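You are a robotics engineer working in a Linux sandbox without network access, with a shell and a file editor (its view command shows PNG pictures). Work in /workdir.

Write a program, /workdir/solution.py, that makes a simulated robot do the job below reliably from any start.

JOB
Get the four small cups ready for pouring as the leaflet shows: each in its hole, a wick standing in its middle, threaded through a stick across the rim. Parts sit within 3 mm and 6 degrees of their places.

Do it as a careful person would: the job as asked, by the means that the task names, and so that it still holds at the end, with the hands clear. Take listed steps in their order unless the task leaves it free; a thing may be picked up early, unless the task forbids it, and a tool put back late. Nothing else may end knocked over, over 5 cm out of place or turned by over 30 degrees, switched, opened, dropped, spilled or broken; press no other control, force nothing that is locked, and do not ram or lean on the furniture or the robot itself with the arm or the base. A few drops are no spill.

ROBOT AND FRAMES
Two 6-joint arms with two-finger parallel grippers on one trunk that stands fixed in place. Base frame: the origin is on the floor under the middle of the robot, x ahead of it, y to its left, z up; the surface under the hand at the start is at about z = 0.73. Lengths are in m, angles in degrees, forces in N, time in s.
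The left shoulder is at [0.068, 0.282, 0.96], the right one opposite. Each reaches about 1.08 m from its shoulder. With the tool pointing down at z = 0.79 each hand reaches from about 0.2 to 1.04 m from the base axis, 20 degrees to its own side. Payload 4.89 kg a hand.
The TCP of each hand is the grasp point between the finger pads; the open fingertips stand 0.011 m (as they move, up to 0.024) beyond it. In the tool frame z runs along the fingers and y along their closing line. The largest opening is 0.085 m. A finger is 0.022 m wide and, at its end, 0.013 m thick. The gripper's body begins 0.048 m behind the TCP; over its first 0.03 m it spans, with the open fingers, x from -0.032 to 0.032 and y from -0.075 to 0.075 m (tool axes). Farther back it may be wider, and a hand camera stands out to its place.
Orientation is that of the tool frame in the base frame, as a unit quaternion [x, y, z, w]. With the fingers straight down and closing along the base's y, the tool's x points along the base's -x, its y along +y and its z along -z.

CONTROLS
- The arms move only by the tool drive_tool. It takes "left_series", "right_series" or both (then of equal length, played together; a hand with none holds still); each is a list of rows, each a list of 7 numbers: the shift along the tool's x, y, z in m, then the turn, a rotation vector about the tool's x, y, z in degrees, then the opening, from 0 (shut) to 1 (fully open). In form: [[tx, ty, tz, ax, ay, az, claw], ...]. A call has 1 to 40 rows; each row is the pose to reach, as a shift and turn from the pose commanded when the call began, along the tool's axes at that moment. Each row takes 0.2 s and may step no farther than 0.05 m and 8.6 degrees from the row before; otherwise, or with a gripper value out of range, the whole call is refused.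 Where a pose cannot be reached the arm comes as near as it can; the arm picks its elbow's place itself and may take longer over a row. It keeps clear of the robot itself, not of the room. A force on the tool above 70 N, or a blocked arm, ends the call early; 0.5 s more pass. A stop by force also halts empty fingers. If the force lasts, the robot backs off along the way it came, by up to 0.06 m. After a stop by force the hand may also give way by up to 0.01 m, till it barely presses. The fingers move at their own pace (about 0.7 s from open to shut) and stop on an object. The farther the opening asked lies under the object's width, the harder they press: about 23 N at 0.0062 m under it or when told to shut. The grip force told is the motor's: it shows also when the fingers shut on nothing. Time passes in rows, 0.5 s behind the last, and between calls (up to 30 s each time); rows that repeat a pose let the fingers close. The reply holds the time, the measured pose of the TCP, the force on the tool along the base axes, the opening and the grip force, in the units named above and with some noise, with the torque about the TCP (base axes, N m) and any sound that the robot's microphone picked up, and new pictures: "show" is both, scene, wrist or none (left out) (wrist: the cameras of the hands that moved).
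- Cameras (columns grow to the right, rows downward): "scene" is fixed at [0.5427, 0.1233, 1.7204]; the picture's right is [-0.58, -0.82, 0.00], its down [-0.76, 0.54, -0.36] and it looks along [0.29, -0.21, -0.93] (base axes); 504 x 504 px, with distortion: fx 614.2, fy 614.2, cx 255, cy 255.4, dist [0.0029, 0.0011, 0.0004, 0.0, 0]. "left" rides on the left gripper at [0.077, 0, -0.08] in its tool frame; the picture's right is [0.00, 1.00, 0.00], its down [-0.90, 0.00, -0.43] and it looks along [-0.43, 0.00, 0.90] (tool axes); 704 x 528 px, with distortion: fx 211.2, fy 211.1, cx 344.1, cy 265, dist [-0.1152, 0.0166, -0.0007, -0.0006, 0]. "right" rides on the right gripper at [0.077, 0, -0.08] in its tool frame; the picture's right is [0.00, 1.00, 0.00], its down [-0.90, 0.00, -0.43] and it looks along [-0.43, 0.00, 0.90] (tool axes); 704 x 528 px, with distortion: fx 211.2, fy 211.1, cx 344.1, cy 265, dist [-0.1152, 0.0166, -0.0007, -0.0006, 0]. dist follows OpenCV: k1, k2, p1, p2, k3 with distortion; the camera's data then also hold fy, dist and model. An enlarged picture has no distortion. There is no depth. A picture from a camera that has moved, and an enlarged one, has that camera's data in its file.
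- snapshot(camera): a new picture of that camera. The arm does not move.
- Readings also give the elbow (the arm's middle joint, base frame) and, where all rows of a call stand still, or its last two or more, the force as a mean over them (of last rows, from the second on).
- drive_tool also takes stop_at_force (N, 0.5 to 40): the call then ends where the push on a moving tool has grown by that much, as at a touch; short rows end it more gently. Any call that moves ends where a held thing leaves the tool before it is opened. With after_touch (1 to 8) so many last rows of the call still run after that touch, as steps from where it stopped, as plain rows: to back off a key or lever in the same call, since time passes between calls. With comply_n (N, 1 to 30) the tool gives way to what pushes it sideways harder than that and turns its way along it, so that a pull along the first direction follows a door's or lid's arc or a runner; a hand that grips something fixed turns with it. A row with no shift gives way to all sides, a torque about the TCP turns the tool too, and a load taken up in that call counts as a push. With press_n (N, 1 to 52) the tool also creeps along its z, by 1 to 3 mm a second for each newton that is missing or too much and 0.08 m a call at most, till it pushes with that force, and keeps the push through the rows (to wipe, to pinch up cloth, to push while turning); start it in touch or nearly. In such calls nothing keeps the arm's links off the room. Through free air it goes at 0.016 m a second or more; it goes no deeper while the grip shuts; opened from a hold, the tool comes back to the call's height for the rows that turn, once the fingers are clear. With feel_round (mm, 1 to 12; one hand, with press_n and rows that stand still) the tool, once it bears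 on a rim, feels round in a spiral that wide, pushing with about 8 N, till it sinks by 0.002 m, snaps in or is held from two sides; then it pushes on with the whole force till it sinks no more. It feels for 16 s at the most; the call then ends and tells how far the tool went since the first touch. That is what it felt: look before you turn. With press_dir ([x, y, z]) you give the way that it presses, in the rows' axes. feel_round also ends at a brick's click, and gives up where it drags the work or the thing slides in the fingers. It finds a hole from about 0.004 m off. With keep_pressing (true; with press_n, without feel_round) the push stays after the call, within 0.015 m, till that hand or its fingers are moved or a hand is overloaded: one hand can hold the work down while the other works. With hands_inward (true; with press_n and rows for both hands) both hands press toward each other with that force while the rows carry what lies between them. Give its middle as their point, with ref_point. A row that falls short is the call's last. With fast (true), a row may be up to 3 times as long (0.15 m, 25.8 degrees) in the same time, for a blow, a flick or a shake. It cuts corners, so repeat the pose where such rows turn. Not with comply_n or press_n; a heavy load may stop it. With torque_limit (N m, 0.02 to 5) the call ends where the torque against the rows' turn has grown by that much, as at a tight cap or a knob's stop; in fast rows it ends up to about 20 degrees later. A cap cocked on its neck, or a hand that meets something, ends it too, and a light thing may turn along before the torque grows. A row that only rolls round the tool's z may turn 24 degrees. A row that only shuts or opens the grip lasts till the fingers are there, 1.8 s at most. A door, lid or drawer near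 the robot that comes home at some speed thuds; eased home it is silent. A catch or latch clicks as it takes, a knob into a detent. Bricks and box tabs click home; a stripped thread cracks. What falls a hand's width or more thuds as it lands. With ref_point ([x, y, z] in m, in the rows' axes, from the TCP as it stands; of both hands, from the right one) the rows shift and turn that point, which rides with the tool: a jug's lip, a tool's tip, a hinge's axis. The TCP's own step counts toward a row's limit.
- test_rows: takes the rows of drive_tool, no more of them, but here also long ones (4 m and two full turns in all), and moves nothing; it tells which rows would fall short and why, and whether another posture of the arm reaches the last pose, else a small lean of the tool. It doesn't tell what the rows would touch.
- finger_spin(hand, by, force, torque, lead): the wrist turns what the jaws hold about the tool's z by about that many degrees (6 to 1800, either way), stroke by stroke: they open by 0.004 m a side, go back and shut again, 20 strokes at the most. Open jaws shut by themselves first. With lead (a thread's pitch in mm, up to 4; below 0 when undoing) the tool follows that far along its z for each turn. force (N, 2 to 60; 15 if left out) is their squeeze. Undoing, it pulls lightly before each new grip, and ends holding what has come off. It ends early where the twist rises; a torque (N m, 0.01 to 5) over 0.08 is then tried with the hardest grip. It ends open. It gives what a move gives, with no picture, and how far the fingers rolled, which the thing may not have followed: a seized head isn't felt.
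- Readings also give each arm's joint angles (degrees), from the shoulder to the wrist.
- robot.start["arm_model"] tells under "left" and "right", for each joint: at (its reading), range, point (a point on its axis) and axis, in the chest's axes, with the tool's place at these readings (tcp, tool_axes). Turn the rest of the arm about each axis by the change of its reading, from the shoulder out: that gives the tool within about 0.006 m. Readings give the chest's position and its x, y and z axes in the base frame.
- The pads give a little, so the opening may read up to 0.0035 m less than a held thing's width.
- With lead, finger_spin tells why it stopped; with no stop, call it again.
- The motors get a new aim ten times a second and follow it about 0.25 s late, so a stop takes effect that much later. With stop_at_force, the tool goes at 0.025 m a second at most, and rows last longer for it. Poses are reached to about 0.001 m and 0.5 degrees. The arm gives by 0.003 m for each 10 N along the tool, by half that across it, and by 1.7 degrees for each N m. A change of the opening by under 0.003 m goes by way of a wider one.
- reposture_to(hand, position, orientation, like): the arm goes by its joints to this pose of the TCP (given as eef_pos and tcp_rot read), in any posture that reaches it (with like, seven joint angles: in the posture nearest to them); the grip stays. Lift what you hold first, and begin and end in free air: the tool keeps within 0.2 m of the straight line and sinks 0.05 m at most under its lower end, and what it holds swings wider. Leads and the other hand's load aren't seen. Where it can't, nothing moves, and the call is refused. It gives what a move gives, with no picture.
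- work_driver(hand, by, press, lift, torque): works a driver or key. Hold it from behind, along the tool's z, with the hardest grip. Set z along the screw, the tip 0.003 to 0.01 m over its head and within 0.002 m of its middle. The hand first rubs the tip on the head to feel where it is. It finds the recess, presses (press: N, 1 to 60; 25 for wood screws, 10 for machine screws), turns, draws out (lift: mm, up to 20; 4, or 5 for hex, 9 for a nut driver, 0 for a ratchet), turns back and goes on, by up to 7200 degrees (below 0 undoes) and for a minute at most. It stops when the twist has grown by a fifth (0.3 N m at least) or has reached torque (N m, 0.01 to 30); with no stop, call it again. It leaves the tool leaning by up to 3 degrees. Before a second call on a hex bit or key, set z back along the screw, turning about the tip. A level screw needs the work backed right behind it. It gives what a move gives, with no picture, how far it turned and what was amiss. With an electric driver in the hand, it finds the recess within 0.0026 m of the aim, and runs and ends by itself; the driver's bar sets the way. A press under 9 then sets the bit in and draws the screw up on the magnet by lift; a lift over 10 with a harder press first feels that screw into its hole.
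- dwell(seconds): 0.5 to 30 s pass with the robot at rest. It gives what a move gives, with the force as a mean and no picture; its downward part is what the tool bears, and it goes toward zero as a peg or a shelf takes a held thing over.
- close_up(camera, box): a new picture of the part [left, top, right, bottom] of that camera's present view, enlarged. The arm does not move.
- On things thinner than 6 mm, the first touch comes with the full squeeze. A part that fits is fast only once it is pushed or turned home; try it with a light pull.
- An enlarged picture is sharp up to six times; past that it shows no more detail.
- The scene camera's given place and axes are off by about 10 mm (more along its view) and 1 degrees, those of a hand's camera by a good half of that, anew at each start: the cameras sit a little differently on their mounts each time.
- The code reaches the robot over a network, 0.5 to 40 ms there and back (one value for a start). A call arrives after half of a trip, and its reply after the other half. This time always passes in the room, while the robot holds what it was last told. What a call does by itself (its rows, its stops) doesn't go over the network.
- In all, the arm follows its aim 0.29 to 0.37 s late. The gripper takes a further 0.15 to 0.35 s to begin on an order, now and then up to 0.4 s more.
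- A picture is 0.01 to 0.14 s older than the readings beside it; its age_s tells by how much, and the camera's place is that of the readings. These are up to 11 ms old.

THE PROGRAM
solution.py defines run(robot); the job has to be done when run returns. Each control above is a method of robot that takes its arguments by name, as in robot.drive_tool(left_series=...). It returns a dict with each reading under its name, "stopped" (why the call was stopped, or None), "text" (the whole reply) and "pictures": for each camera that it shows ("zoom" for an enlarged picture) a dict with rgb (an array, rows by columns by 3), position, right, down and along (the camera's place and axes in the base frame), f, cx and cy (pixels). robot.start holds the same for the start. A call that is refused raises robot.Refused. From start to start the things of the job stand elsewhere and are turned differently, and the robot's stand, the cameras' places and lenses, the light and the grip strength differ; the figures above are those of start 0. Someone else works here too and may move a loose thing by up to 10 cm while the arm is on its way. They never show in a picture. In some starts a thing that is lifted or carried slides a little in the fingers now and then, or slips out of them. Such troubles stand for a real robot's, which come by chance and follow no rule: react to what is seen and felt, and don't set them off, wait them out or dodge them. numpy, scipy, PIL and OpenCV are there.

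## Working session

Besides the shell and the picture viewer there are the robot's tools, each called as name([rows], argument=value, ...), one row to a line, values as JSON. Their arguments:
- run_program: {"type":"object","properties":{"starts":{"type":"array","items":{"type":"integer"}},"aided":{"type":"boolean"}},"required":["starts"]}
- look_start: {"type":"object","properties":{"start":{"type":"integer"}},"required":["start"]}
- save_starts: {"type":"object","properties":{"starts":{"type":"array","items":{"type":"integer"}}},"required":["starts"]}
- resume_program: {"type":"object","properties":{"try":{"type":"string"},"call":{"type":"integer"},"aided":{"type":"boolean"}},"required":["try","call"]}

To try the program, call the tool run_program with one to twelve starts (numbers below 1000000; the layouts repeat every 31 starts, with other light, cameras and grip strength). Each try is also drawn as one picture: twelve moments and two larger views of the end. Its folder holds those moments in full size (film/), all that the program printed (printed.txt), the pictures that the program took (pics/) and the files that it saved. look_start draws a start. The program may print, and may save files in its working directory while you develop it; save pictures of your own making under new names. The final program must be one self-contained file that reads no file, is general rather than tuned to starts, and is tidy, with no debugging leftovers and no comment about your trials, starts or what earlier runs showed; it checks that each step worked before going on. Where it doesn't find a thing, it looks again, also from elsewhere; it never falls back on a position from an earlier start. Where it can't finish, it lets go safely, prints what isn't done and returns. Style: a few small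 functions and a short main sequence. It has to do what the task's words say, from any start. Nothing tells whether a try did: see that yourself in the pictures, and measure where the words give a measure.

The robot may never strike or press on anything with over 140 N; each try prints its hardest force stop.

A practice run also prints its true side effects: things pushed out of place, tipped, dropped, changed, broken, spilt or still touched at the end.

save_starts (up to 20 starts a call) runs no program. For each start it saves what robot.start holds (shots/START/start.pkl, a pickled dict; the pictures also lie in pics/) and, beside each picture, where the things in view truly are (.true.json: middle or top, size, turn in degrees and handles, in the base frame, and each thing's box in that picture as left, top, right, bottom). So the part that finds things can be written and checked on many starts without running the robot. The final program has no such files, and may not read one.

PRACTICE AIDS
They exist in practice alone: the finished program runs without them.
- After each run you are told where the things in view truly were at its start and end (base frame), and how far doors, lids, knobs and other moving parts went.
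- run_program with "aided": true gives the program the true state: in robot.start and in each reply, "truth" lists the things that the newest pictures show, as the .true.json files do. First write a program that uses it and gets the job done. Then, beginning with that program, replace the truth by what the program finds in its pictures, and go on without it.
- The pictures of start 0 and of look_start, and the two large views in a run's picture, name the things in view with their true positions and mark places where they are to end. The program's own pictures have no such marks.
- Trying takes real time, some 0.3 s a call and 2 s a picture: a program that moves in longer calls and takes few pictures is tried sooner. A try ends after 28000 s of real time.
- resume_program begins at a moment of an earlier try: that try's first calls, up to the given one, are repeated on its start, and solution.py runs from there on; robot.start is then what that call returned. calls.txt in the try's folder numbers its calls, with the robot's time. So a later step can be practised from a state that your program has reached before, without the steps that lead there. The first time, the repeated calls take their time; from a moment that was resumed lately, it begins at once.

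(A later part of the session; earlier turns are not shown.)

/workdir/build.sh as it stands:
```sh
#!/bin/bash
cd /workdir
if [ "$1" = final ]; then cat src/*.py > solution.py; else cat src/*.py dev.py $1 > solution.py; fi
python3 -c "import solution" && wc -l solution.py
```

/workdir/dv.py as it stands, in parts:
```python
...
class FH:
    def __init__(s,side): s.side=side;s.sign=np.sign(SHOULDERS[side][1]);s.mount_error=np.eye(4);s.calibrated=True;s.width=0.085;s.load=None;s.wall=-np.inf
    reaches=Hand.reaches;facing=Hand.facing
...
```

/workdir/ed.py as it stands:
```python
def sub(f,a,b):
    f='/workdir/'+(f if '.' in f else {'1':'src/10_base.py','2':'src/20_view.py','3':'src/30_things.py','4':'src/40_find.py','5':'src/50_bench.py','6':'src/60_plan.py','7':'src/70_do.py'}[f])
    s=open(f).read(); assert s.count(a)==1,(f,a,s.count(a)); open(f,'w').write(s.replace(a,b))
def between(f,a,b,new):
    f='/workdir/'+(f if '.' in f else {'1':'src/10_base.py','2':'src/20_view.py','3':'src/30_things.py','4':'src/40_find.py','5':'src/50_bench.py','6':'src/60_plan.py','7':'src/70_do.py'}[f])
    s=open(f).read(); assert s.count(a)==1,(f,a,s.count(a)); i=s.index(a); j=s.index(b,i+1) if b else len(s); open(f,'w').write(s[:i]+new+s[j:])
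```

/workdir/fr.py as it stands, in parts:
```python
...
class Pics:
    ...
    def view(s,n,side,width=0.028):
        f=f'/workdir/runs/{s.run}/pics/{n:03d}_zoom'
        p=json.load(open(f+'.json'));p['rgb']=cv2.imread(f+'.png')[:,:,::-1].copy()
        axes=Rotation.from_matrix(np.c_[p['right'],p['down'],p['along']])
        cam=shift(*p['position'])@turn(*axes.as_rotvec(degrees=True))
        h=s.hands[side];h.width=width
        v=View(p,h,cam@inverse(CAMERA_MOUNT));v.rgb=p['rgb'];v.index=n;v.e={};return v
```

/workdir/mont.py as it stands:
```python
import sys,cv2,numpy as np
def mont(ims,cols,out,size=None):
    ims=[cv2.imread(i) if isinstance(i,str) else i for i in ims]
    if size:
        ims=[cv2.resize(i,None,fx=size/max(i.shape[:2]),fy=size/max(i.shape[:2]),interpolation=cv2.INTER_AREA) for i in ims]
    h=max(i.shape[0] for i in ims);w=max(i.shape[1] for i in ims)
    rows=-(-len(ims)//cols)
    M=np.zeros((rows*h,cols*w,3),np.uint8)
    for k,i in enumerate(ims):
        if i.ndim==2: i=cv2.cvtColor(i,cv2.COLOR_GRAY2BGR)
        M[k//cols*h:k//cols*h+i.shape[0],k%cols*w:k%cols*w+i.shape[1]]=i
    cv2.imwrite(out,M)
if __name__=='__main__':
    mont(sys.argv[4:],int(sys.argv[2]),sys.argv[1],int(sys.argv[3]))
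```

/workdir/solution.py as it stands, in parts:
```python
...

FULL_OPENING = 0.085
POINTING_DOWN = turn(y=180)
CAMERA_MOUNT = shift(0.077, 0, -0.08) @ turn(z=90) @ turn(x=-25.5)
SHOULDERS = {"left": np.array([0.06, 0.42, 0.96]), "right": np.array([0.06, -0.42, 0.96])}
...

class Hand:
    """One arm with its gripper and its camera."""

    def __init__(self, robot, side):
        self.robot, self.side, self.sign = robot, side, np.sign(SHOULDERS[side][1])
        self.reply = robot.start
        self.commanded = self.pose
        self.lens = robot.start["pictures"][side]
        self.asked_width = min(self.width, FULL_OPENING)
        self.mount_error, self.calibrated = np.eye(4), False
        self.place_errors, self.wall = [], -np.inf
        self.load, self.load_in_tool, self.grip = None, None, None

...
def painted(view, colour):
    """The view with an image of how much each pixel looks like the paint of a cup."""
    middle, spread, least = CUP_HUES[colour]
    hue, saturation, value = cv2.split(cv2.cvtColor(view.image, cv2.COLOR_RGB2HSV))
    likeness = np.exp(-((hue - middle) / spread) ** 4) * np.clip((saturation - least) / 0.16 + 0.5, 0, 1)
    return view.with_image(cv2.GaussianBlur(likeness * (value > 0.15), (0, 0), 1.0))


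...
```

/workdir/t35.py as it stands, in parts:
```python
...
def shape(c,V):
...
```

```bash
cd /workdir; python3 - <<'E'
from ed import *
sub('1','''        self.lens = robot.start["pictures"][side]
''','''        self.lens = robot.start["pictures"][side]
        self.cast = colour_cast(self.lens["rgb"])
''')
sub('1','''class Hand:
''','''def colour_cast(rgb):
    """The colour cast of a hand's camera, from the gripper's body at the foot of its picture."""
    rows, columns = rgb.shape[:2]
    body = rgb[rows * 7 // 8:, columns * 2 // 5:columns * 3 // 5].mean(axis=(0, 1)) + 0.5
    return np.float32(body / body[1] / WARM_GREY)


class Hand:
''')
sub('1','''FULL_OPENING = 0.085
''','''FULL_OPENING = 0.085
WARM_GREY = (1.08, 1.0, 0.91)
''')
sub('4','cv2.cvtColor(view.image, cv2.COLOR_RGB2HSV)','cv2.cvtColor(view.image / view.hand.cast, cv2.COLOR_RGB2HSV)')
sub('dv.py','s.load=None;','s.load=None;s.cast=np.float32([1,1,1]);')
E
./build.sh; python3 - <<'E'
import solution,cv2,glob,numpy as np
C=np.array([solution.colour_cast(cv2.imread(f)[:,:,::-1]) for f in glob.glob('/workdir/shots/*/pics/000_*t.png')+['/workdir/runs/028_start52/pics/000_right.png']]);print(C.dtype,C.min(0),C.max(0),np.median(C,0))
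E
```

```text
1875 solution.py
float32 [0.9 1.  0.7] [1.5 1.  1.1] [1. 1. 1.]
```

run_program(starts=[1014,52,1024,1025,1026,1027,1028,1029], aided=true)

```text
start 1014: the program ran to its end; ended at 838 s after 459 calls; force stops 0; side effects: none; picture: runs/031_start1014/film.png
truly, at the start (base frame, m): small paper cup middle [0.845, -0.046, 0.77], turned 0.0 degrees; long wick middle [0.72, 0.245, 0.784], turned 0.0 degrees; drilled craft stick middle [0.672, -0.24, 0.739], turned 162.0 degrees; small paper cup middle [0.845, 0.12, 0.77], turned 40.0 degrees; long wick middle [0.763, 0.197, 0.784], turned 0.0 degrees; drilled craft stick middle [0.913, -0.34, 0.737], turned -22.0 degrees; small paper cup middle [0.845, -0.129, 0.77], turned 80.0 degrees; long wick middle [0.806, 0.245, 0.784], turned 0.0 degrees; drilled craft stick middle [0.789, -0.351, 0.737], turned 78.0 degrees; small paper cup middle [0.845, 0.037, 0.77], turned 120.0 degrees; long wick middle [0.849, 0.197, 0.784], turned 0.0 degrees; drilled craft stick middle [0.927, -0.177, 0.732], turned -95.0 degrees; polka dot cup holder middle [0.737, -0.005, 0.753], turned -90.0 degrees; cup board middle [0.785, -0.02, 0.74], turned -90.0 degrees
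truly, at the end (base frame, m): small paper cup middle [0.737, 0.119, 0.778], turned 16.0 degrees; long wick middle [0.736, -0.13, 0.797], turned -27.0 degrees; drilled craft stick middle [0.738, -0.129, 0.811], turned -180.0 degrees; small paper cup middle [0.736, 0.035, 0.778], turned 45.0 degrees; long wick middle [0.737, 0.119, 0.797], turned -12.0 degrees; drilled craft stick middle [0.737, -0.047, 0.811], turned 0.0 degrees; small paper cup middle [0.737, -0.047, 0.778], turned 95.0 degrees; long wick middle [0.737, -0.047, 0.797], turned -12.0 degrees; drilled craft stick middle [0.736, 0.119, 0.811], turned 0.0 degrees; small paper cup middle [0.737, -0.13, 0.778], turned 108.0 degrees; long wick middle [0.736, 0.036, 0.797], turned -12.0 degrees; drilled craft stick middle [0.736, 0.037, 0.811], turned 180.0 degrees; door middle [0.05, -0.672, 0.999], turned to 0.0 degrees (shut 0.0, open 100.0)
truly, parts that move: door turns from 0 (shut) to 100 (open) degrees: 0 at the start, 0 to 0 on the way, 0 at the end
 true y-180.0 t0
    see  yellow cup [136, 137] True 0.60/0.71 (737.0 -129.7 747.1 y-45.4 t0.0) err [-0.   0.3  0.1] true y108.0 t0
    see  wick [136, 137] True 0.77 (736.0 -129.7 752.1 y-45.1 t0.0) err [-0.   0.3  0.1] true y-27.0 t0
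  => yellow cup 3 True [ 0.4 -0.3] old
  => wick 3 True [-0.6 -0.2] old
  => stick 3 True [-0.1  0.4] new
    see  holder [138, 139] True 0.83 (736.4 -5.3 766.9 y-0.2 t0.0) err [-0.6 -0.4 -0.1] true y-90.0 t0
    see  stick [138, 139] True 0.75 (735.4 118.9 810.4 y-0.2 t0.0) err [-0.6 -0.1 -0.6] true y0.0 t0
    see  orange cup [138, 139] True 0.56/0.70 (736.8 119.1 746.9 y43.9 t0.0) err [-0.2  0.1 -0.1] true y16.0 t0
    see  wick [138, 139] True 0.71 (736.6 119.1 751.9 y-30.2 t0.0) err [-0.4  0.1 -0.1] true y-12.0 t0
  => orange cup 0 True [-0.1 -0. ] old
  => wick 0 True [-0.2 -0.1] old
  => stick 0 True [-1.5 -0.2] old
    see  holder [140, 141] True 0.79 (736.7 -5.1 766.9 y-0.2 t0.0) err [-0.3 -0.1 -0.1] true y-90.0 t0
    see  stick [140, 141] True 0.73/0.75 (734.8 36.8 810.5 y-0.4 t0.0) err [-1.2 -0.2 -0.5] true y180.0 t0
    see  green cup [140, 141] True 0.59/0.67 (735.9 35.4 747.0 y-30.1 t0.0) err [-0.1  0.4 -0. ] true y45.0 t0
    see  wick [140, 141] True 0.76 (735.4 35.7 752.0 y-29.9 t0.0) err [-0.6 -0.3 -0. ] true y-12.0 t0
  => green cup 1 True [-0.9 -1. ] old
  => wick 1 True [-1.4 -0.8] old
  => stick 1 True [-2.   0.4] old
    see  holder [142, 143] True 0.83 (736.9 -4.9 766.9 y-0.2 t0.0) err [-0.1  0.1 -0.1] true y-90.0 t0
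    see  stick [142, 143] True 0.77 (736.4 -47.0 810.5 y-0.0 t0.0) err [-0.6 -0.  -0.5] true y0.0 t0
    see  blue cup [142, 143] True 0.58/0.72 (736.9 -46.7 747.0 y28.5 t0.0) err [-0.1  0.3  0. ] true y95.0 t0
    see  wick [142, 143] True 0.75 (736.9 -47.2 752.0 y-30.2 t0.0) err [-0.1 -0.2  0. ] true y-12.0 t0
  => blue cup 2 True [ 0.2 -0.3] old
  => wick 2 True [ 0.2 -0.8] old
  => stick 2 True [-0.4 -0.6] old
    see  holder [144, 145] True 0.84 (737.0 -5.0 766.9 y-0.2 t0.0) err [-0.  -0.  -0.1] true y-90.0 t0
    see  stick [144, 145] True 0.73/0.75 (737.4 -129.1 810.6 y-0.0 t0.0) err [-0.6 -0.1 -0.4] true y-180.0 t0
    see  yellow cup [144, 145] True 0.57/0.69 (737.0 -129.6 747.1 y-45.4 t0.0) err [0.  0.4 0.1] true y108.0 t0
    see  wick [144, 145] True 0.77 (735.9 -129.8 752.1 y-45.1 t0.0) err [-0.1  0.2  0.1] true y-27.0 t0
  => yellow cup 3 True [ 0.4 -0.1] old
  => wick 3 True [-0.7 -0.2] old
  => stick 3 True [0.8 0.5] old
real 1457 cpu 141 clock 838 calls 459 pictures 146

start 52: the program ran to its end; ended at 1026 s after 564 calls; force stops 0; side effects: none; picture: runs/031_start52/film.png
truly, at the start (base frame, m): small paper cup middle [0.885, -0.067, 0.77], turned -21.0 degrees; long wick middle [0.72, 0.245, 0.784], turned 0.0 degrees; drilled craft stick middle [0.713, -0.26, 0.752], turned -90.0 degrees; small paper cup middle [0.845, 0.12, 0.77], turned 40.0 degrees; long wick middle [0.763, 0.197, 0.784], turned 0.0 degrees; drilled craft stick middle [0.74, -0.343, 0.737], turned -141.0 degrees; small paper cup middle [0.855, -0.164, 0.77], turned 148.0 degrees; long wick middle [0.806, 0.245, 0.784], turned 0.0 degrees; drilled craft stick middle [0.814, -0.348, 0.737], turned 112.0 degrees; small paper cup middle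 [0.845, 0.037, 0.77], turned 120.0 degrees; long wick middle [0.849, 0.197, 0.784], turned 0.0 degrees; drilled craft stick middle [0.947, -0.314, 0.732], turned 22.0 degrees; polka dot cup holder middle [0.737, -0.005, 0.753], turned -90.0 degrees; cup board middle [0.785, -0.02, 0.74], turned -90.0 degrees
truly, at the end (base frame, m): small paper cup middle [0.738, 0.12, 0.778], turned -5.0 degrees; long wick middle [0.737, -0.13, 0.797], turned -27.0 degrees; drilled craft stick middle [0.736, 0.036, 0.811], turned 0.0 degrees; small paper cup middle [0.738, 0.036, 0.778], turned 47.0 degrees; long wick middle [0.736, 0.036, 0.797], turned -12.0 degrees; drilled craft stick middle [0.736, -0.13, 0.811], turned -180.0 degrees; small paper cup middle [0.736, -0.046, 0.778], turned 162.0 degrees; long wick middle [0.737, -0.046, 0.797], turned -11.0 degrees; drilled craft stick middle [0.736, 0.12, 0.811], turned 180.0 degrees; small paper cup middle [0.738, -0.13, 0.778], turned 109.0 degrees; long wick middle [0.737, 0.12, 0.797], turned -12.0 degrees; drilled craft stick middle [0.739, -0.046, 0.811], turned 0.0 degrees; door middle [0.05, -0.672, 0.999], turned to 0.0 degrees (shut 0.0, open 100.0)
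truly, parts that move: door turns from 0 (shut) to 100 (open) degrees: 0 at the start, 0 to 0 on the way, 0 at the end
 yellow cup [165, 166] True 0.56/0.66 (737.8 -129.2 746.9 y-44.5 t0.0) err [-0.2  0.8 -0.1] true y109.0 t0
    see  wick [165, 166] True 0.63 (736.3 -129.3 751.9 y-44.7 t0.0) err [-0.7  0.7 -0.1] true y-27.0 t0
  => yellow cup 3 True [ 1.1 -0.1] old
  => wick 3 True [-0.4 -0.3] old
  => stick 3 True [-1.7 -0.7] new
    see  holder [167, 168] True 0.81 (737.5 -4.7 766.7 y0.4 t0.0) err [ 0.5  0.3 -0.3] true y-90.0 t0
    see  stick [167, 168] True 0.73/0.74 (735.4 120.0 810.2 y0.3 t0.0) err [-0.6 -0.  -0.8] true y180.0 t0
    see  orange cup [167, 168] True 0.54/0.70 (737.7 120.3 746.7 y45.2 t0.0) err [-0.3  0.3 -0.3] true y-5.0 t0
    see  wick [167, 168] True 0.54/0.62 (736.2 120.0 751.7 y-29.9 t0.0) err [-0.8  0.  -0.3] true y-12.0 t0
  => orange cup 0 True [1.  0.6] old
  => wick 0 True [-0.4  0.3] old
  => stick 0 True [-1.3  0.2] old
    see  holder [169, 170] True 0.84 (737.0 -4.8 766.7 y0.3 t0.0) err [-0.   0.2 -0.3] true y-90.0 t0
    see  stick [169, 170] True 0.72/0.74 (735.4 35.9 810.3 y0.8 t0.0) err [-0.6 -0.1 -0.7] true y0.0 t0
    see  green cup [169, 170] True 0.58/0.70 (737.4 35.8 746.8 y-30.0 t0.0) err [-0.6 -0.2 -0.2] true y47.0 t0
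    see  wick [169, 170] True 0.55/0.62 (735.7 36.0 751.8 y-30.0 t0.0) err [-0.3  0.  -0.2] true y-12.0 t0
  => green cup 1 True [ 0.7 -0.9] old
  => wick 1 True [-1.1 -0.7] old
  => stick 1 True [-1.3 -0.8] old
    see  holder [171, 172] True 0.69 (736.3 -4.9 766.7 y0.3 t0.0) err [-0.7  0.1 -0.3] true y-90.0 t0
    see  stick [171, 172] True 0.73/0.73 (738.4 -46.0 810.3 y0.5 t0.0) err [-0.6  0.  -0.7] true y0.0 t0
    see  blue cup [171, 172] True 0.49/0.62 (735.5 -46.1 746.8 y30.0 t0.0) err [-0.5 -0.1 -0.2] true y162.0 t0
    see  wick [171, 172] True 0.54/0.63 (735.9 -45.8 751.2 y-30.0 t1.0) err [-0.4  0.2 -0.8] true y-11.0 t1
  => blue cup 2 True [-1.   0.3] old
  => wick 2 True [-0.   0.6] old
  => stick 2 True [1.9 0.5] old
    see  holder [173, 174] True 0.79 (735.7 -5.0 766.7 y0.3 t0.0) err [-1.3 -0.  -0.3] true y-90.0 t0
    see  stick [173, 174] True 0.71/0.73 (735.2 -130.2 810.4 y0.4 t0.0) err [-0.8 -0.2 -0.6] true y-180.0 t0
    see  yellow cup [173, 174] True 0.51/0.63 (737.6 -129.6 746.9 y-44.5 t0.0) err [-0.4  0.4 -0.1] true y109.0 t0
    see  wick [173, 174] True 0.54/0.68 (736.6 -130.2 750.8 y-44.7 t0.7) err [-0.8  0.1 -1.2] true y-27.0 t0
  => yellow cup 3 True [ 1.3 -0.1] old
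  => wick 3 True [-0.  -0.4] old
  => stick 3 True [-1.1 -0.7] old
real 1916 cpu 230 clock 1026 calls 564 pictures 175

start 1024: the program ran to its end; ended at 879 s after 462 calls; force stops 0; side effects: none; picture: runs/031_start1024/film.png
truly, at the start (base frame, m): small paper cup middle [0.929, -0.094, 0.761], turned 177.0 degrees; long wick middle [0.72, 0.195, 0.784], turned 0.0 degrees; drilled craft stick middle [0.658, -0.361, 0.737], turned -116.0 degrees; small paper cup middle [0.845, 0.07, 0.77], turned 40.0 degrees; long wick middle [0.763, 0.147, 0.784], turned 0.0 degrees; drilled craft stick middle [0.769, -0.389, 0.732], turned 178.0 degrees; small paper cup middle [0.92, -0.242, 0.761], turned -103.0 degrees; long wick middle [0.806, 0.195, 0.784], turned 0.0 degrees; drilled craft stick middle [0.809, -0.31, 0.752], turned -90.0 degrees; small paper cup middle [0.845, -0.013, 0.77], turned 120.0 degrees; long wick middle [0.849, 0.147, 0.784], turned 0.0 degrees; drilled craft stick middle [0.934, -0.38, 0.732], turned -133.0 degrees; polka dot cup holder middle [0.737, -0.055, 0.753], turned -90.0 degrees; cup board middle [0.785, -0.07, 0.74], turned -90.0 degrees
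truly, at the end (base frame, m): small paper cup middle [0.736, 0.069, 0.778], turned -169.0 degrees; long wick middle [0.737, -0.013, 0.797], turned -12.0 degrees; drilled craft stick middle [0.737, 0.07, 0.811], turned 180.0 degrees; small paper cup middle [0.737, -0.014, 0.778], turned 45.0 degrees; long wick middle [0.737, 0.071, 0.797], turned -12.0 degrees; drilled craft stick middle [0.737, -0.18, 0.811], turned -180.0 degrees; small paper cup middle [0.737, -0.097, 0.778], turned -89.0 degrees; long wick middle [0.736, -0.179, 0.797], turned -28.0 degrees; drilled craft stick middle [0.737, -0.014, 0.811], turned 179.0 degrees; small paper cup middle [0.736, -0.179, 0.778], turned 104.0 degrees; long wick middle [0.737, -0.097, 0.797], turned -12.0 degrees; drilled craft stick middle [0.736, -0.097, 0.811], turned 180.0 degrees
    see  yellow cup [143, 144] True 0.60/0.74 (736.2 -178.6 746.5 y-45.6 t0.0) err [ 0.2  0.4 -0.5] true y104.0 t0
    see  wick [143, 144] True 0.75 (736.0 -179.5 751.5 y-45.4 t0.0) err [-0.  -0.5 -0.5] true y-28.0 t0
  => yellow cup 3 True [-0.8  0.7] old
  => wick 3 True [-1.  -0.3] old
  => stick 3 True [-1.1 -0.8] new
    see  holder [145, 146] True 0.77 (736.4 -55.1 766.4 y-0.2 t0.0) err [-0.6 -0.1 -0.6] true y-90.0 t0
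    see  stick [145, 146] True 0.78 (736.4 69.8 809.9 y-0.5 t0.0) err [-0.6 -0.2 -1.1] true y180.0 t0
    see  orange cup [145, 146] True 0.61/0.73 (736.0 69.5 746.4 y29.6 t0.0) err [ 0.   0.5 -0.6] true y-169.0 t0
    see  wick [145, 146] True 0.74 (737.0 70.6 751.4 y-30.4 t0.0) err [ 0.  -0.4 -0.6] true y-12.0 t0
  => orange cup 0 True [-0.8  0.1] old
  => wick 0 True [0.1 1.3] old
  => stick 0 True [-0.5  0.4] old
    see  holder [147, 148] True 0.72 (736.7 -55.0 766.4 y-0.3 t0.0) err [-0.3  0.  -0.6] true y-90.0 t0
    see  stick [147, 148] True 0.71/0.75 (736.6 -13.6 809.9 y-1.0 t0.0) err [-0.4  0.4 -1.1] true y179.0 t0
    see  green cup [147, 148] True 0.56/0.64 (736.8 -13.6 746.4 y-30.4 t0.0) err [-0.2  0.4 -0.6] true y45.0 t0
    see  wick [147, 148] True 0.76 (737.0 -13.4 751.4 y-30.4 t0.0) err [-0.  -0.4 -0.6] true y-12.0 t0
  => green cup 1 True [-0.2 -0.2] old
  => wick 1 True [0.1 0.1] old
  => stick 1 True [-0.3 -0.1] old
    see  holder [149, 150] True 0.79 (737.0 -54.9 766.4 y-0.2 t0.0) err [-0.   0.1 -0.6] true y-90.0 t0
    see  stick [149, 150] True 0.72/0.75 (736.1 -96.8 810.0 y-0.4 t0.0) err [ 0.1  0.2 -1. ] true y180.0 t0
    see  blue cup [149, 150] True 0.57/0.65 (737.0 -97.4 746.5 y29.7 t0.0) err [-0.  -0.4 -0.5] true y-89.0 t0
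    see  wick [149, 150] True 0.75 (736.4 -97.6 751.5 y-30.4 t0.0) err [-0.6 -0.6 -0.5] true y-12.0 t0
  => blue cup 2 True [ 0.2 -1. ] old
  => wick 2 True [-0.4 -1.2] old
  => stick 2 True [-0.7 -0.4] old
    see  holder [151, 152] True 0.78 (737.3 -54.9 766.4 y-0.2 t0.0) err [ 0.3  0.1 -0.6] true y-90.0 t0
    see  stick [151, 152] True 0.73/0.75 (736.6 -180.2 810.0 y-0.2 t0.0) err [-0.4 -0.2 -1. ] true y-180.0 t0
    see  yellow cup [151, 152] True 0.58/0.69 (736.3 -178.6 746.5 y-45.6 t0.0) err [ 0.3  0.4 -0.5] true y104.0 t0
    see  wick [151, 152] True 0.78 (735.9 -179.6 751.5 y-45.4 t0.0) err [-0.1 -0.6 -0.5] true y-28.0 t0
  => yellow cup 3 True [-0.7  0.8] old
  => wick 3 True [-1.  -0.2] old
  => stick 3 True [-0.4 -0.8] old
real 1468 cpu 137 clock 879 calls 462 pictures 153

start 1025: the program ran to its end; ended at 1325 s after 707 calls; force stops 0; side effects: none; picture: runs/031_start1025/film.png
truly, at the start (base frame, m): small paper cup middle [0.93, -0.136, 0.761], turned 0.0 degrees; long wick middle [0.72, 0.245, 0.784], turned 0.0 degrees; drilled craft stick middle [0.635, -0.249, 0.732], turned -85.0 degrees; small paper cup middle [0.845, 0.12, 0.77], turned 40.0 degrees; long wick middle [0.763, 0.197, 0.784], turned 0.0 degrees; drilled craft stick middle [0.761, -0.26, 0.752], turned -90.0 degrees; small paper cup middle [0.947, -0.276, 0.761], turned 113.0 degrees; long wick middle [0.806, 0.245, 0.784], turned 0.0 degrees; drilled craft stick middle [0.756, -0.353, 0.736], turned -36.0 degrees; small paper cup middle [0.841, 0.014, 0.77], turned 144.0 degrees; long wick middle [0.849, 0.197, 0.784], turned 0.0 degrees; drilled craft stick middle [0.857, -0.26, 0.752], turned -90.0 degrees; polka dot cup holder middle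 [0.737, -0.005, 0.753], turned -90.0 degrees; cup board middle [0.785, -0.02, 0.74], turned -90.0 degrees
truly, at the end (base frame, m): small paper cup middle [0.736, 0.12, 0.778], turned 25.0 degrees; long wick middle [0.737, 0.12, 0.797], turned -11.0 degrees; drilled craft stick middle [0.737, -0.129, 0.811], turned 0.0 degrees; small paper cup middle [0.736, 0.037, 0.778], turned 21.0 degrees; long wick middle [0.737, -0.048, 0.797], turned -11.0 degrees; drilled craft stick middle [0.736, 0.119, 0.811], turned -179.0 degrees; small paper cup middle [0.736, -0.047, 0.778], turned -107.0 degrees; long wick middle [0.736, -0.129, 0.797], turned -27.0 degrees; drilled craft stick middle [0.737, 0.037, 0.811], turned 0.0 degrees; small paper cup middle [0.736, -0.13, 0.778], turned -4.0 degrees; long wick middle [0.736, 0.036, 0.797], turned -11.0 degrees; drilled craft stick middle [0.737, -0.047, 0.811], turned 180.0 degrees; door middle [0.05, -0.672, 0.999], turned to 0.0 degrees (shut 0.0, open 100.0)
truly, parts that move: door turns from 0 (shut) to 100 (open) degrees: 0 at the start, 0 to 0 on the way, 0 at the end
  0.6 -0.4] true y0.0 t0
    see  yellow cup [235, 236] True 0.54/0.65 (735.9 -129.2 747.1 y-105.9 t0.0) err [-0.1  0.8  0.1] true y-4.0 t0
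    see  wick [235, 236] True 0.70 (735.6 -129.0 752.1 y-45.3 t0.0) err [-0.4 -0.   0.1] true y-27.0 t0
  => yellow cup 3 True [-1.  -0.3] old
  => wick 3 True [-1.3 -0.1] old
  => stick 3 True [-1.2  0.5] new
    see  holder [237, 238] True 0.81 (737.0 -5.0 766.9 y0.0 t0.0) err [ 0.   0.  -0.1] true y-90.0 t0
    see  stick [237, 238] True 0.80 (735.8 119.5 810.4 y0.8 t0.0) err [-0.2  0.5 -0.6] true y-179.0 t0
    see  orange cup [237, 238] True 0.59/0.68 (735.8 120.5 746.9 y44.8 t0.0) err [-0.2  0.5 -0.1] true y25.0 t0
    see  wick [237, 238] True 0.73 (736.5 120.3 751.9 y-29.9 t0.0) err [-0.5  0.3 -0.1] true y-11.0 t0
  => orange cup 0 True [-1.2  1. ] old
  => wick 0 True [-0.5  0.8] old
  => stick 0 True [-1.2 -0. ] old
    see  holder [239, 240] True 0.80 (736.9 -5.0 766.9 y0.1 t0.0) err [-0.1  0.  -0.1] true y-90.0 t0
    see  stick [239, 240] True 0.78 (737.3 37.0 810.5 y-0.0 t0.0) err [ 0.3 -0.  -0.5] true y0.0 t0
    see  green cup [239, 240] True 0.59/0.71 (735.7 36.8 747.0 y-33.5 t0.0) err [-0.3 -0.2 -0. ] true y21.0 t0
    see  wick [239, 240] True 0.72 (735.6 36.6 752.0 y-29.8 t0.0) err [-0.4  0.6 -0. ] true y-11.0 t0
  => green cup 1 True [-1.2  0.3] old
  => wick 1 True [-1.3  0.1] old
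  => stick 1 True [0.4 0.5] old
    see  holder [241, 242] True 0.82 (736.8 -4.5 766.9 y-0.0 t0.0) err [-0.2  0.4 -0.1] true y-90.0 t0
    see  stick [241, 242] True 0.77 (737.4 -46.2 810.5 y0.1 t0.0) err [ 0.4  0.8 -0.5] true y180.0 t0
    see  blue cup [241, 242] True 0.60/0.69 (736.1 -47.1 747.0 y30.2 t0.0) err [ 0.1 -0.1  0. ] true y-107.0 t0
    see  wick [241, 242] True 0.73 (736.6 -47.3 752.0 y-30.0 t0.0) err [-0.4  0.7  0. ] true y-11.0 t0
  => blue cup 2 True [-0.8 -1. ] old
  => wick 2 True [-0.2 -1.2] old
  => stick 2 True [ 0.6 -0.1] old
    see  holder [243, 244] True 0.82 (736.8 -4.3 766.9 y0.1 t0.0) err [-0.2  0.7 -0.1] true y-90.0 t0
    see  stick [243, 244] True 0.71/0.78 (735.9 -128.4 810.6 y0.1 t0.0) err [-1.1  0.6 -0.4] true y0.0 t0
    see  yellow cup [243, 244] True 0.54/0.64 (736.1 -129.2 747.1 y-105.9 t0.0) err [0.1 0.8 0.1] true y-4.0 t0
    see  wick [243, 244] True 0.71 (735.7 -128.9 752.1 y-45.3 t0.0) err [-0.3  0.1  0.1] true y-27.0 t0
  => yellow cup 3 True [-0.9 -0.3] old
  => wick 3 True [-1.3 -0.1] old
  => stick 3 True [-1.1  0.4] old
real 2602 cpu 490 clock 1325 calls 707 pictures 245

start 1026: the program ran to its end; ended at 759 s after 409 calls; force stops 0; side effects: none; picture: runs/031_start1026/film.png
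truly, at the start (base frame, m): small paper cup middle [0.845, -0.146, 0.77], turned 0.0 degrees; long wick middle [0.72, 0.145, 0.784], turned 0.0 degrees; drilled craft stick middle [0.654, -0.399, 0.737], turned 47.0 degrees; small paper cup middle [0.845, 0.02, 0.77], turned 40.0 degrees; long wick middle [0.763, 0.097, 0.784], turned 0.0 degrees; drilled craft stick middle [0.839, -0.273, 0.74], turned -94.0 degrees; small paper cup middle [0.918, -0.235, 0.761], turned 23.0 degrees; long wick middle [0.806, 0.145, 0.784], turned 0.0 degrees; drilled craft stick middle [0.73, -0.456, 0.737], turned -70.0 degrees; small paper cup middle [0.845, -0.063, 0.77], turned 120.0 degrees; long wick middle [0.849, 0.097, 0.784], turned 0.0 degrees; drilled craft stick middle [0.929, -0.437, 0.732], turned 78.0 degrees; polka dot cup holder middle [0.737, -0.105, 0.753], turned -90.0 degrees; cup board middle [0.785, -0.12, 0.74], turned -90.0 degrees
truly, at the end (base frame, m): small paper cup middle [0.737, 0.018, 0.778], turned 3.0 degrees; long wick middle [0.737, 0.019, 0.797], turned -3.0 degrees; drilled craft stick middle [0.737, 0.018, 0.811], turned 0.0 degrees; small paper cup middle [0.737, -0.063, 0.778], turned 42.0 degrees; long wick middle [0.736, -0.063, 0.797], turned -4.0 degrees; drilled craft stick middle [0.737, -0.23, 0.811], turned 180.0 degrees; small paper cup middle [0.737, -0.147, 0.778], turned 37.0 degrees; long wick middle [0.737, -0.229, 0.797], turned -27.0 degrees; drilled craft stick middle [0.736, -0.064, 0.811], turned 1.0 degrees; small paper cup middle [0.736, -0.23, 0.778], turned 120.0 degrees; long wick middle [0.737, -0.147, 0.797], turned -27.0 degrees; drilled craft stick middle [0.736, -0.146, 0.811], turned 0.0 degrees
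 1.5  0.3] true y180.0 t0
    see  yellow cup [111, 112] True 0.50/0.65 (736.4 -228.8 747.8 y29.9 t0.0) err [0.4 1.2 0.8] true y120.0 t0
    see  wick [111, 112] True 0.68 (736.7 -228.4 752.8 y-45.1 t0.0) err [-0.3  0.6  0.8] true y-27.0 t0
  => yellow cup 3 True [-0.7 -0.4] old
  => wick 3 True [-0.5  0. ] old
  => stick 3 True [-0.2 -0.1] new
    see  holder [113, 114] True 0.81 (736.8 -104.3 767.6 y-0.1 t0.0) err [-0.2  0.7  0.6] true y-90.0 t0
    see  stick [113, 114] True 0.69/0.70 (736.5 19.5 811.2 y-0.1 t0.0) err [-0.5  1.5  0.2] true y0.0 t0
    see  orange cup [113, 114] True 0.57/0.66 (736.4 19.6 747.7 y28.3 t0.0) err [-0.6  1.6  0.7] true y3.0 t0
    see  wick [113, 114] True 0.64 (736.5 19.5 752.7 y-29.9 t0.0) err [-0.5  0.5  0.7] true y-3.0 t0
  => orange cup 0 True [-0.6 -0.6] old
  => wick 0 True [-0.5 -0.6] old
  => stick 0 True [-0.5 -0.7] old
    see  holder [115, 116] True 0.81 (737.1 -104.4 767.6 y-0.1 t0.0) err [0.1 0.6 0.6] true y-90.0 t0
    see  stick [115, 116] True 0.74/0.75 (735.4 -62.9 811.2 y0.6 t0.0) err [-0.6  1.1  0.2] true y1.0 t0
    see  green cup [115, 116] True 0.57/0.68 (736.7 -62.4 747.7 y-29.8 t0.0) err [-0.3  0.6  0.7] true y42.0 t0
    see  wick [115, 116] True 0.63 (736.3 -62.3 752.7 y-30.1 t0.0) err [0.3 0.7 0.7] true y-4.0 t0
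  => green cup 1 True [-0.6  0.5] old
  => wick 1 True [-0.9  0.5] old
  => stick 1 True [-1.9  0. ] old
    see  holder [117, 118] True 0.79 (737.3 -104.3 767.6 y-0.0 t0.0) err [0.3 0.7 0.6] true y-90.0 t0
    see  stick [117, 118] True 0.71/0.72 (735.9 -145.4 811.2 y-0.2 t0.0) err [-0.1  0.6  0.2] true y0.0 t0
    see  blue cup [117, 118] True 0.53/0.64 (737.1 -145.9 747.7 y29.7 t0.0) err [0.1 1.1 0.7] true y37.0 t0
    see  wick [117, 118] True 0.63 (737.2 -146.3 752.7 y-45.0 t0.0) err [0.2 0.7 0.7] true y-27.0 t0
  => blue cup 2 True [-0.1 -0.1] old
  => wick 2 True [-0.1 -0.4] old
  => stick 2 True [-1.3  0.5] old
    see  holder [119, 120] True 0.80 (737.1 -104.1 767.6 y0.0 t0.0) err [0.1 0.9 0.6] true y-90.0 t0
    see  stick [119, 120] True 0.70/0.72 (736.9 -228.6 811.3 y-0.4 t0.0) err [-0.1  1.4  0.3] true y180.0 t0
    see  yellow cup [119, 120] True 0.50/0.64 (736.5 -228.9 747.8 y29.9 t0.0) err [0.5 1.1 0.8] true y120.0 t0
    see  wick [119, 120] True 0.66 (736.6 -228.4 752.8 y-45.1 t0.0) err [-0.4  0.6  0.8] true y-27.0 t0
  => yellow cup 3 True [-0.5 -0.3] old
  => wick 3 True [-0.5  0.2] old
  => stick 3 True [-0.1  0. ] old
real 1262 cpu 80 clock 759 calls 409 pictures 121

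start 1027: the program ran to its end; ended at 2393 s after 1293 calls; force stops 0; side effects: none; picture: runs/031_start1027/film.png
truly, at the start (base frame, m): small paper cup middle [0.895, -0.047, 0.77], turned 0.0 degrees; long wick middle [0.77, 0.245, 0.784], turned 0.0 degrees; drilled craft stick middle [0.724, -0.245, 0.739], turned -113.0 degrees; small paper cup middle [0.895, 0.12, 0.77], turned 40.0 degrees; long wick middle [0.813, 0.197, 0.784], turned 0.0 degrees; drilled craft stick middle [0.784, -0.33, 0.739], turned -138.0 degrees; small paper cup middle [0.895, -0.13, 0.77], turned 80.0 degrees; long wick middle [0.856, 0.245, 0.784], turned 0.0 degrees; drilled craft stick middle [0.942, -0.208, 0.74], turned -179.0 degrees; small paper cup middle [0.895, 0.037, 0.77], turned 120.0 degrees; long wick middle [0.899, 0.197, 0.784], turned 0.0 degrees; drilled craft stick middle [0.946, -0.321, 0.737], turned 89.0 degrees; polka dot cup holder middle [0.787, -0.005, 0.753], turned -90.0 degrees
truly, at the end (base frame, m): small paper cup middle [0.787, 0.121, 0.778], turned -1.0 degrees; long wick middle [0.786, 0.12, 0.797], turned 34.0 degrees; drilled craft stick middle [0.788, -0.046, 0.811], turned 0.0 degrees; small paper cup middle [0.787, 0.038, 0.778], turned 48.0 degrees; long wick middle [0.786, 0.037, 0.797], turned -11.0 degrees; drilled craft stick middle [0.785, 0.119, 0.811], turned -179.0 degrees; small paper cup middle [0.786, -0.047, 0.778], turned 96.0 degrees; long wick middle [0.786, -0.047, 0.797], turned -11.0 degrees; drilled craft stick middle [0.785, 0.037, 0.811], turned 180.0 degrees; small paper cup middle [0.786, -0.13, 0.778], turned 126.0 degrees; long wick middle [0.787, -0.13, 0.797], turned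 -10.0 degrees; drilled craft stick middle [0.787, -0.13, 0.811], turned 0.0 degrees; door middle [0.1, -0.672, 0.999], turned to 0.0 degrees (shut 0.0, open 100.0)
truly, parts that move: door turns from 0 (shut) to 100 (open) degrees: 0 at the start, 0 to 0 on the way, 0 at the end
2 -0.5] true y0.0 t0
    see  yellow cup [354, 355] True 0.59/0.62 (786.0 -129.3 747.0 y-7.5 t0.0) err [ 0.   0.7 -0. ] true y126.0 t0
    see  wick [354, 355] True 0.66 (786.5 -129.1 752.0 y15.4 t0.0) err [-0.5  0.9 -0. ] true y-10.0 t0
  => yellow cup 3 True [-0.8 -0.2] old
  => wick 3 True [-0.3  0.1] old
  => stick 3 True [-0.1 -0.7] new
    see  holder [356, 357] True 0.70 (787.2 -4.7 766.9 y0.2 t0.0) err [ 0.1  0.3 -0.1] true y-90.0 t0
    see  stick [356, 357] True 0.78 (785.3 119.9 810.5 y0.9 t0.0) err [ 0.3  0.9 -0.5] true y-179.0 t0
    see  orange cup [356, 357] True 0.67/0.67 (787.1 121.6 747.0 y-34.3 t0.0) err [0.1 0.6 0. ] true y-1.0 t0
    see  wick [356, 357] True 0.76 (786.0 121.0 752.0 y-29.4 t0.0) err [-0.  1.  0.] true y34.0 t0
  => orange cup 0 True [0.4 1.7] old
  => wick 0 True [-0.7  1.2] old
  => stick 0 True [-1.4  0.1] old
    see  holder [358, 359] True 0.68 (787.0 -4.8 766.9 y0.2 t0.0) err [ 0.   0.2 -0.1] true y-90.0 t0
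    see  stick [358, 359] True 0.73/0.75 (785.6 37.3 810.5 y0.1 t0.0) err [ 0.6  0.3 -0.5] true y180.0 t0
    see  green cup [358, 359] True 0.55/0.65 (786.9 38.0 747.0 y-25.3 t0.0) err [-0.1  0.  -0. ] true y48.0 t0
    see  wick [358, 359] True 0.71 (785.5 37.6 752.0 y-29.6 t0.0) err [-0.5  0.6 -0. ] true y-11.0 t0
  => green cup 1 True [-0.   1.3] old
  => wick 1 True [-1.4  0.9] old
  => stick 1 True [-1.3  0.6] old
    see  holder [360, 361] True 0.76 (786.6 -4.9 766.9 y0.2 t0.0) err [-0.4  0.1 -0.1] true y-90.0 t0
    see  stick [360, 361] True 0.69/0.74 (787.1 -45.2 810.5 y0.2 t0.0) err [-0.9  0.8 -0.5] true y0.0 t0
    see  blue cup [360, 361] True 0.59/0.60 (785.8 -46.5 747.0 y24.5 t0.0) err [-0.2  0.5 -0. ] true y96.0 t0
    see  wick [360, 361] True 0.46/0.67 (785.5 -47.2 750.1 y-29.7 t1.2) err [ 0.1  0.6 -1.9] true y-11.0 t1
  => blue cup 2 True [-1.  -0.1] old
  => wick 2 True [-0.8 -0.2] old
  => stick 2 True [0.3 1.1] old
    see  holder [362, 363] True 0.69 (786.3 -4.6 766.9 y0.2 t0.0) err [-0.7  0.4 -0.1] true y-90.0 t0
    see  stick [362, 363] True 0.67/0.75 (786.5 -129.8 810.5 y0.1 t0.0) err [-0.5  0.2 -0.5] true y0.0 t0
    see  yellow cup [362, 363] True 0.60/0.65 (785.8 -129.2 747.0 y-10.7 t0.0) err [-0.2  0.8 -0. ] true y126.0 t0
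    see  wick [362, 363] True 0.66 (786.5 -129.0 752.0 y15.4 t0.0) err [-0.5  1.  -0. ] true y-10.0 t0
  => yellow cup 3 True [-0.9 -0.1] old
  => wick 3 True [-0.3  0.2] old
  => stick 3 True [-0.3 -0.6] old
real 4837 cpu 585 clock 2393 calls 1293 pictures 364

start 1028: the program ran to its end; ended at 839 s after 451 calls; force stops 0; side effects: none; picture: runs/031_start1028/film.png
truly, at the start (base frame, m): small paper cup middle [0.916, -0.107, 0.761], turned 1.0 degrees; long wick middle [0.72, 0.195, 0.784], turned 0.0 degrees; drilled craft stick middle [0.668, -0.427, 0.732], turned -49.0 degrees; small paper cup middle [0.845, 0.07, 0.77], turned 40.0 degrees; long wick middle [0.763, 0.147, 0.784], turned 0.0 degrees; drilled craft stick middle [0.79, -0.368, 0.74], turned 160.0 degrees; small paper cup middle [0.944, -0.355, 0.761], turned -123.0 degrees; long wick middle [0.806, 0.195, 0.784], turned 0.0 degrees; drilled craft stick middle [0.869, -0.392, 0.738], turned -90.0 degrees; small paper cup middle [0.845, -0.013, 0.77], turned 120.0 degrees; long wick middle [0.849, 0.147, 0.784], turned 0.0 degrees; drilled craft stick middle [0.896, -0.182, 0.739], turned 158.0 degrees; polka dot cup holder middle [0.737, -0.055, 0.753], turned -90.0 degrees; cup board middle [0.785, -0.07, 0.74], turned -90.0 degrees
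truly, at the end (base frame, m): small paper cup middle [0.737, 0.069, 0.778], turned 16.0 degrees; long wick middle [0.736, -0.179, 0.797], turned -26.0 degrees; drilled craft stick middle [0.737, -0.014, 0.811], turned 0.0 degrees; small paper cup middle [0.737, -0.013, 0.778], turned 42.0 degrees; long wick middle [0.737, 0.069, 0.797], turned -11.0 degrees; drilled craft stick middle [0.738, -0.097, 0.811], turned 180.0 degrees; small paper cup middle [0.737, -0.097, 0.778], turned -94.0 degrees; long wick middle [0.737, -0.097, 0.797], turned -26.0 degrees; drilled craft stick middle [0.737, 0.069, 0.811], turned -180.0 degrees; small paper cup middle [0.736, -0.179, 0.778], turned 109.0 degrees; long wick middle [0.737, -0.013, 0.797], turned -11.0 degrees; drilled craft stick middle [0.738, -0.179, 0.811], turned 180.0 degrees
0.0 t0
    see  yellow cup [140, 141] True 0.58/0.66 (736.4 -179.2 747.1 y-44.8 t0.0) err [ 0.4 -0.2  0.1] true y109.0 t0
    see  wick [140, 141] True 0.80 (735.9 -179.2 752.1 y-44.8 t0.0) err [-0.1 -0.2  0.1] true y-26.0 t0
  => yellow cup 3 True [-0.6  0.3] old
  => wick 3 True [-1.1  0.3] old
  => stick 3 True [-0.2  0.5] new
    see  holder [142, 143] True 0.81 (736.8 -55.0 766.9 y-0.0 t0.0) err [-0.2 -0.  -0.1] true y-90.0 t0
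    see  stick [142, 143] True 0.76 (736.6 68.7 810.5 y0.3 t0.0) err [-0.4 -0.3 -0.5] true y-180.0 t0
    see  orange cup [142, 143] True 0.61/0.73 (736.4 68.9 747.0 y30.2 t0.0) err [-0.6 -0.1 -0. ] true y16.0 t0
    see  wick [142, 143] True 0.69 (736.9 69.4 752.0 y-29.9 t0.0) err [-0.1  0.4 -0. ] true y-11.0 t0
  => orange cup 0 True [-0.5 -0.6] old
  => wick 0 True [-0.1 -0.1] old
  => stick 0 True [-0.3 -0.8] old
    see  holder [144, 145] True 0.81 (736.8 -55.1 766.9 y-0.0 t0.0) err [-0.2 -0.1 -0.1] true y-90.0 t0
    see  stick [144, 145] True 0.73/0.74 (737.3 -13.7 810.5 y-0.0 t0.0) err [ 0.3  0.3 -0.5] true y0.0 t0
    see  green cup [144, 145] True 0.58/0.65 (736.7 -13.1 747.0 y-30.2 t0.0) err [-0.3 -0.1  0. ] true y42.0 t0
    see  wick [144, 145] True 0.77 (736.2 -13.0 752.0 y-30.0 t0.0) err [-0.8  0.   0. ] true y-11.0 t0
  => green cup 1 True [-0.1  0.5] old
  => wick 1 True [-0.6  0.6] old
  => stick 1 True [ 0.4 -0.1] old
    see  holder [146, 147] True 0.82 (736.9 -55.0 766.9 y-0.0 t0.0) err [-0.1 -0.  -0.1] true y-90.0 t0
    see  stick [146, 147] True 0.75 (737.0 -96.8 810.5 y-0.2 t0.0) err [-1.   0.2 -0.5] true y180.0 t0
    see  blue cup [146, 147] True 0.56/0.67 (736.7 -96.4 747.0 y30.2 t0.0) err [-0.3  0.6  0. ] true y-94.0 t0
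    see  wick [146, 147] True 0.70 (736.3 -96.5 752.0 y-44.8 t0.0) err [-0.7  0.5  0. ] true y-26.0 t0
  => blue cup 2 True [-0.2  0.1] old
  => wick 2 True [-0.6  0.1] old
  => stick 2 True [ 0.1 -0.2] old
    see  holder [148, 149] True 0.80 (736.7 -54.9 766.9 y0.0 t0.0) err [-0.3  0.1 -0.1] true y-90.0 t0
    see  stick [148, 149] True 0.72/0.76 (736.8 -179.0 810.6 y-0.2 t0.0) err [-1.2  0.  -0.4] true y180.0 t0
    see  yellow cup [148, 149] True 0.59/0.68 (736.3 -179.1 747.1 y-44.8 t0.0) err [ 0.3 -0.1  0.1] true y109.0 t0
    see  wick [148, 149] True 0.77 (735.8 -179.0 752.1 y-44.8 t0.0) err [-0.2 -0.   0.1] true y-26.0 t0
  => yellow cup 3 True [-0.6  0.3] old
  => wick 3 True [-1.   0.4] old
  => stick 3 True [-0.   0.5] old
real 1433 cpu 126 clock 839 calls 451 pictures 150

start 1029: the program ran to its end; ended at 753 s after 395 calls; force stops 0; side effects: none; picture: runs/031_start1029/film.png
truly, at the start (base frame, m): small paper cup middle [0.845, -0.146, 0.77], turned 0.0 degrees; long wick middle [0.72, 0.145, 0.784], turned 0.0 degrees; drilled craft stick middle [0.713, -0.36, 0.752], turned -90.0 degrees; small paper cup middle [0.845, 0.02, 0.77], turned 40.0 degrees; long wick middle [0.763, 0.097, 0.784], turned 0.0 degrees; drilled craft stick middle [0.95, -0.36, 0.732], turned -130.0 degrees; small paper cup middle [0.888, -0.242, 0.77], turned -17.0 degrees; long wick middle [0.806, 0.145, 0.784], turned 0.0 degrees; drilled craft stick middle [0.685, -0.347, 0.74], turned 81.0 degrees; small paper cup middle [0.886, -0.069, 0.77], turned 10.0 degrees; long wick middle [0.849, 0.097, 0.784], turned 0.0 degrees; drilled craft stick middle [0.859, -0.438, 0.739], turned 66.0 degrees; polka dot cup holder middle [0.737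, -0.105, 0.753], turned -90.0 degrees; cup board middle [0.785, -0.12, 0.74], turned -90.0 degrees
truly, at the end (base frame, m): small paper cup middle [0.737, 0.019, 0.778], turned 15.0 degrees; long wick middle [0.737, -0.23, 0.797], turned -30.0 degrees; drilled craft stick middle [0.738, -0.147, 0.811], turned -180.0 degrees; small paper cup middle [0.737, -0.063, 0.778], turned 41.0 degrees; long wick middle [0.737, -0.063, 0.797], turned -4.0 degrees; drilled craft stick middle [0.737, 0.02, 0.811], turned -180.0 degrees; small paper cup middle [0.738, -0.147, 0.778], turned 0.0 degrees; long wick middle [0.738, -0.147, 0.797], turned -27.0 degrees; drilled craft stick middle [0.737, -0.23, 0.811], turned 0.0 degrees; small paper cup middle [0.737, -0.23, 0.778], turned 9.0 degrees; long wick middle [0.736, 0.02, 0.797], turned -12.0 degrees; drilled craft stick middle [0.738, -0.064, 0.811], turned 0.0 degrees
1  0.4 -0.2] true y0.0 t0
    see  yellow cup [114, 115] True 0.58/0.70 (737.3 -229.2 747.3 y29.8 t0.0) err [0.3 0.8 0.3] true y9.0 t0
    see  wick [114, 115] True 0.77 (736.4 -229.4 752.3 y15.0 t0.0) err [-0.6  0.6  0.3] true y-30.0 t0
  => yellow cup 3 True [0.4 0.1] old
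  => wick 3 True [-0.6 -0.1] old
  => stick 3 True [-0.  -0.3] new
    see  holder [116, 117] True 0.82 (736.6 -104.9 767.1 y-0.2 t0.0) err [-0.4  0.1  0.1] true y-90.0 t0
    see  stick [116, 117] True 0.76 (736.4 20.2 810.7 y-0.1 t0.0) err [-0.6  0.2 -0.3] true y-180.0 t0
    see  orange cup [116, 117] True 0.63/0.74 (736.6 19.6 747.2 y30.0 t0.0) err [-0.4  0.6  0.2] true y15.0 t0
    see  wick [116, 117] True 0.75 (736.4 19.9 752.2 y-30.5 t0.0) err [ 0.4 -0.1  0.2] true y-12.0 t0
  => orange cup 0 True [-0.4  0. ] old
  => wick 0 True [-0.7  0.4] old
  => stick 0 True [-0.7  0.7] old
    see  holder [118, 119] True 0.82 (736.7 -104.8 767.1 y-0.2 t0.0) err [-0.3  0.2  0.1] true y-90.0 t0
    see  stick [118, 119] True 0.72/0.75 (737.0 -63.5 810.7 y-0.2 t0.0) err [-1.   0.5 -0.3] true y0.0 t0
    see  green cup [118, 119] True 0.61/0.68 (736.6 -63.0 747.2 y-30.4 t0.0) err [-0.4 -0.   0.2] true y41.0 t0
    see  wick [118, 119] True 0.75 (736.4 -62.4 752.2 y-30.4 t0.0) err [-0.6  0.6  0.2] true y-4.0 t0
  => green cup 1 True [-0.2  0.3] old
  => wick 1 True [-0.4  0.9] old
  => stick 1 True [ 0.2 -0.2] old
    see  holder [120, 121] True 0.86 (737.0 -104.8 767.1 y-0.1 t0.0) err [0.  0.2 0.1] true y-90.0 t0
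    see  stick [120, 121] True 0.70/0.73 (737.2 -146.4 810.7 y0.1 t0.0) err [-0.8  0.6 -0.3] true y-180.0 t0
    see  blue cup [120, 121] True 0.54/0.65 (737.8 -147.0 747.2 y29.5 t0.0) err [-0.2  0.   0.2] true y0.0 t0
    see  wick [120, 121] True 0.76 (737.5 -146.8 752.2 y-45.3 t0.0) err [-0.5  0.2  0.2] true y-27.0 t0
  => blue cup 2 True [ 0.8 -0.7] old
  => wick 2 True [ 0.6 -0.6] old
  => stick 2 True [ 0.2 -0.1] old
    see  holder [122, 123] True 0.80 (737.3 -104.5 767.1 y-0.2 t0.0) err [0.3 0.5 0.1] true y-90.0 t0
    see  stick [122, 123] True 0.75 (735.9 -229.4 810.8 y-0.1 t0.0) err [-1.1  0.6 -0.2] true y0.0 t0
    see  yellow cup [122, 123] True 0.61/0.73 (737.3 -229.1 747.3 y29.8 t0.0) err [0.3 0.9 0.3] true y9.0 t0
    see  wick [122, 123] True 0.73 (736.6 -229.2 752.3 y15.0 t0.0) err [-0.4  0.8  0.3] true y-30.0 t0
  => yellow cup 3 True [ 0.4 -0.2] old
  => wick 3 True [-0.3 -0.2] old
  => stick 3 True [-1.  -0.5] old
real 1262 cpu 78 clock 753 calls 395 pictures 124
```

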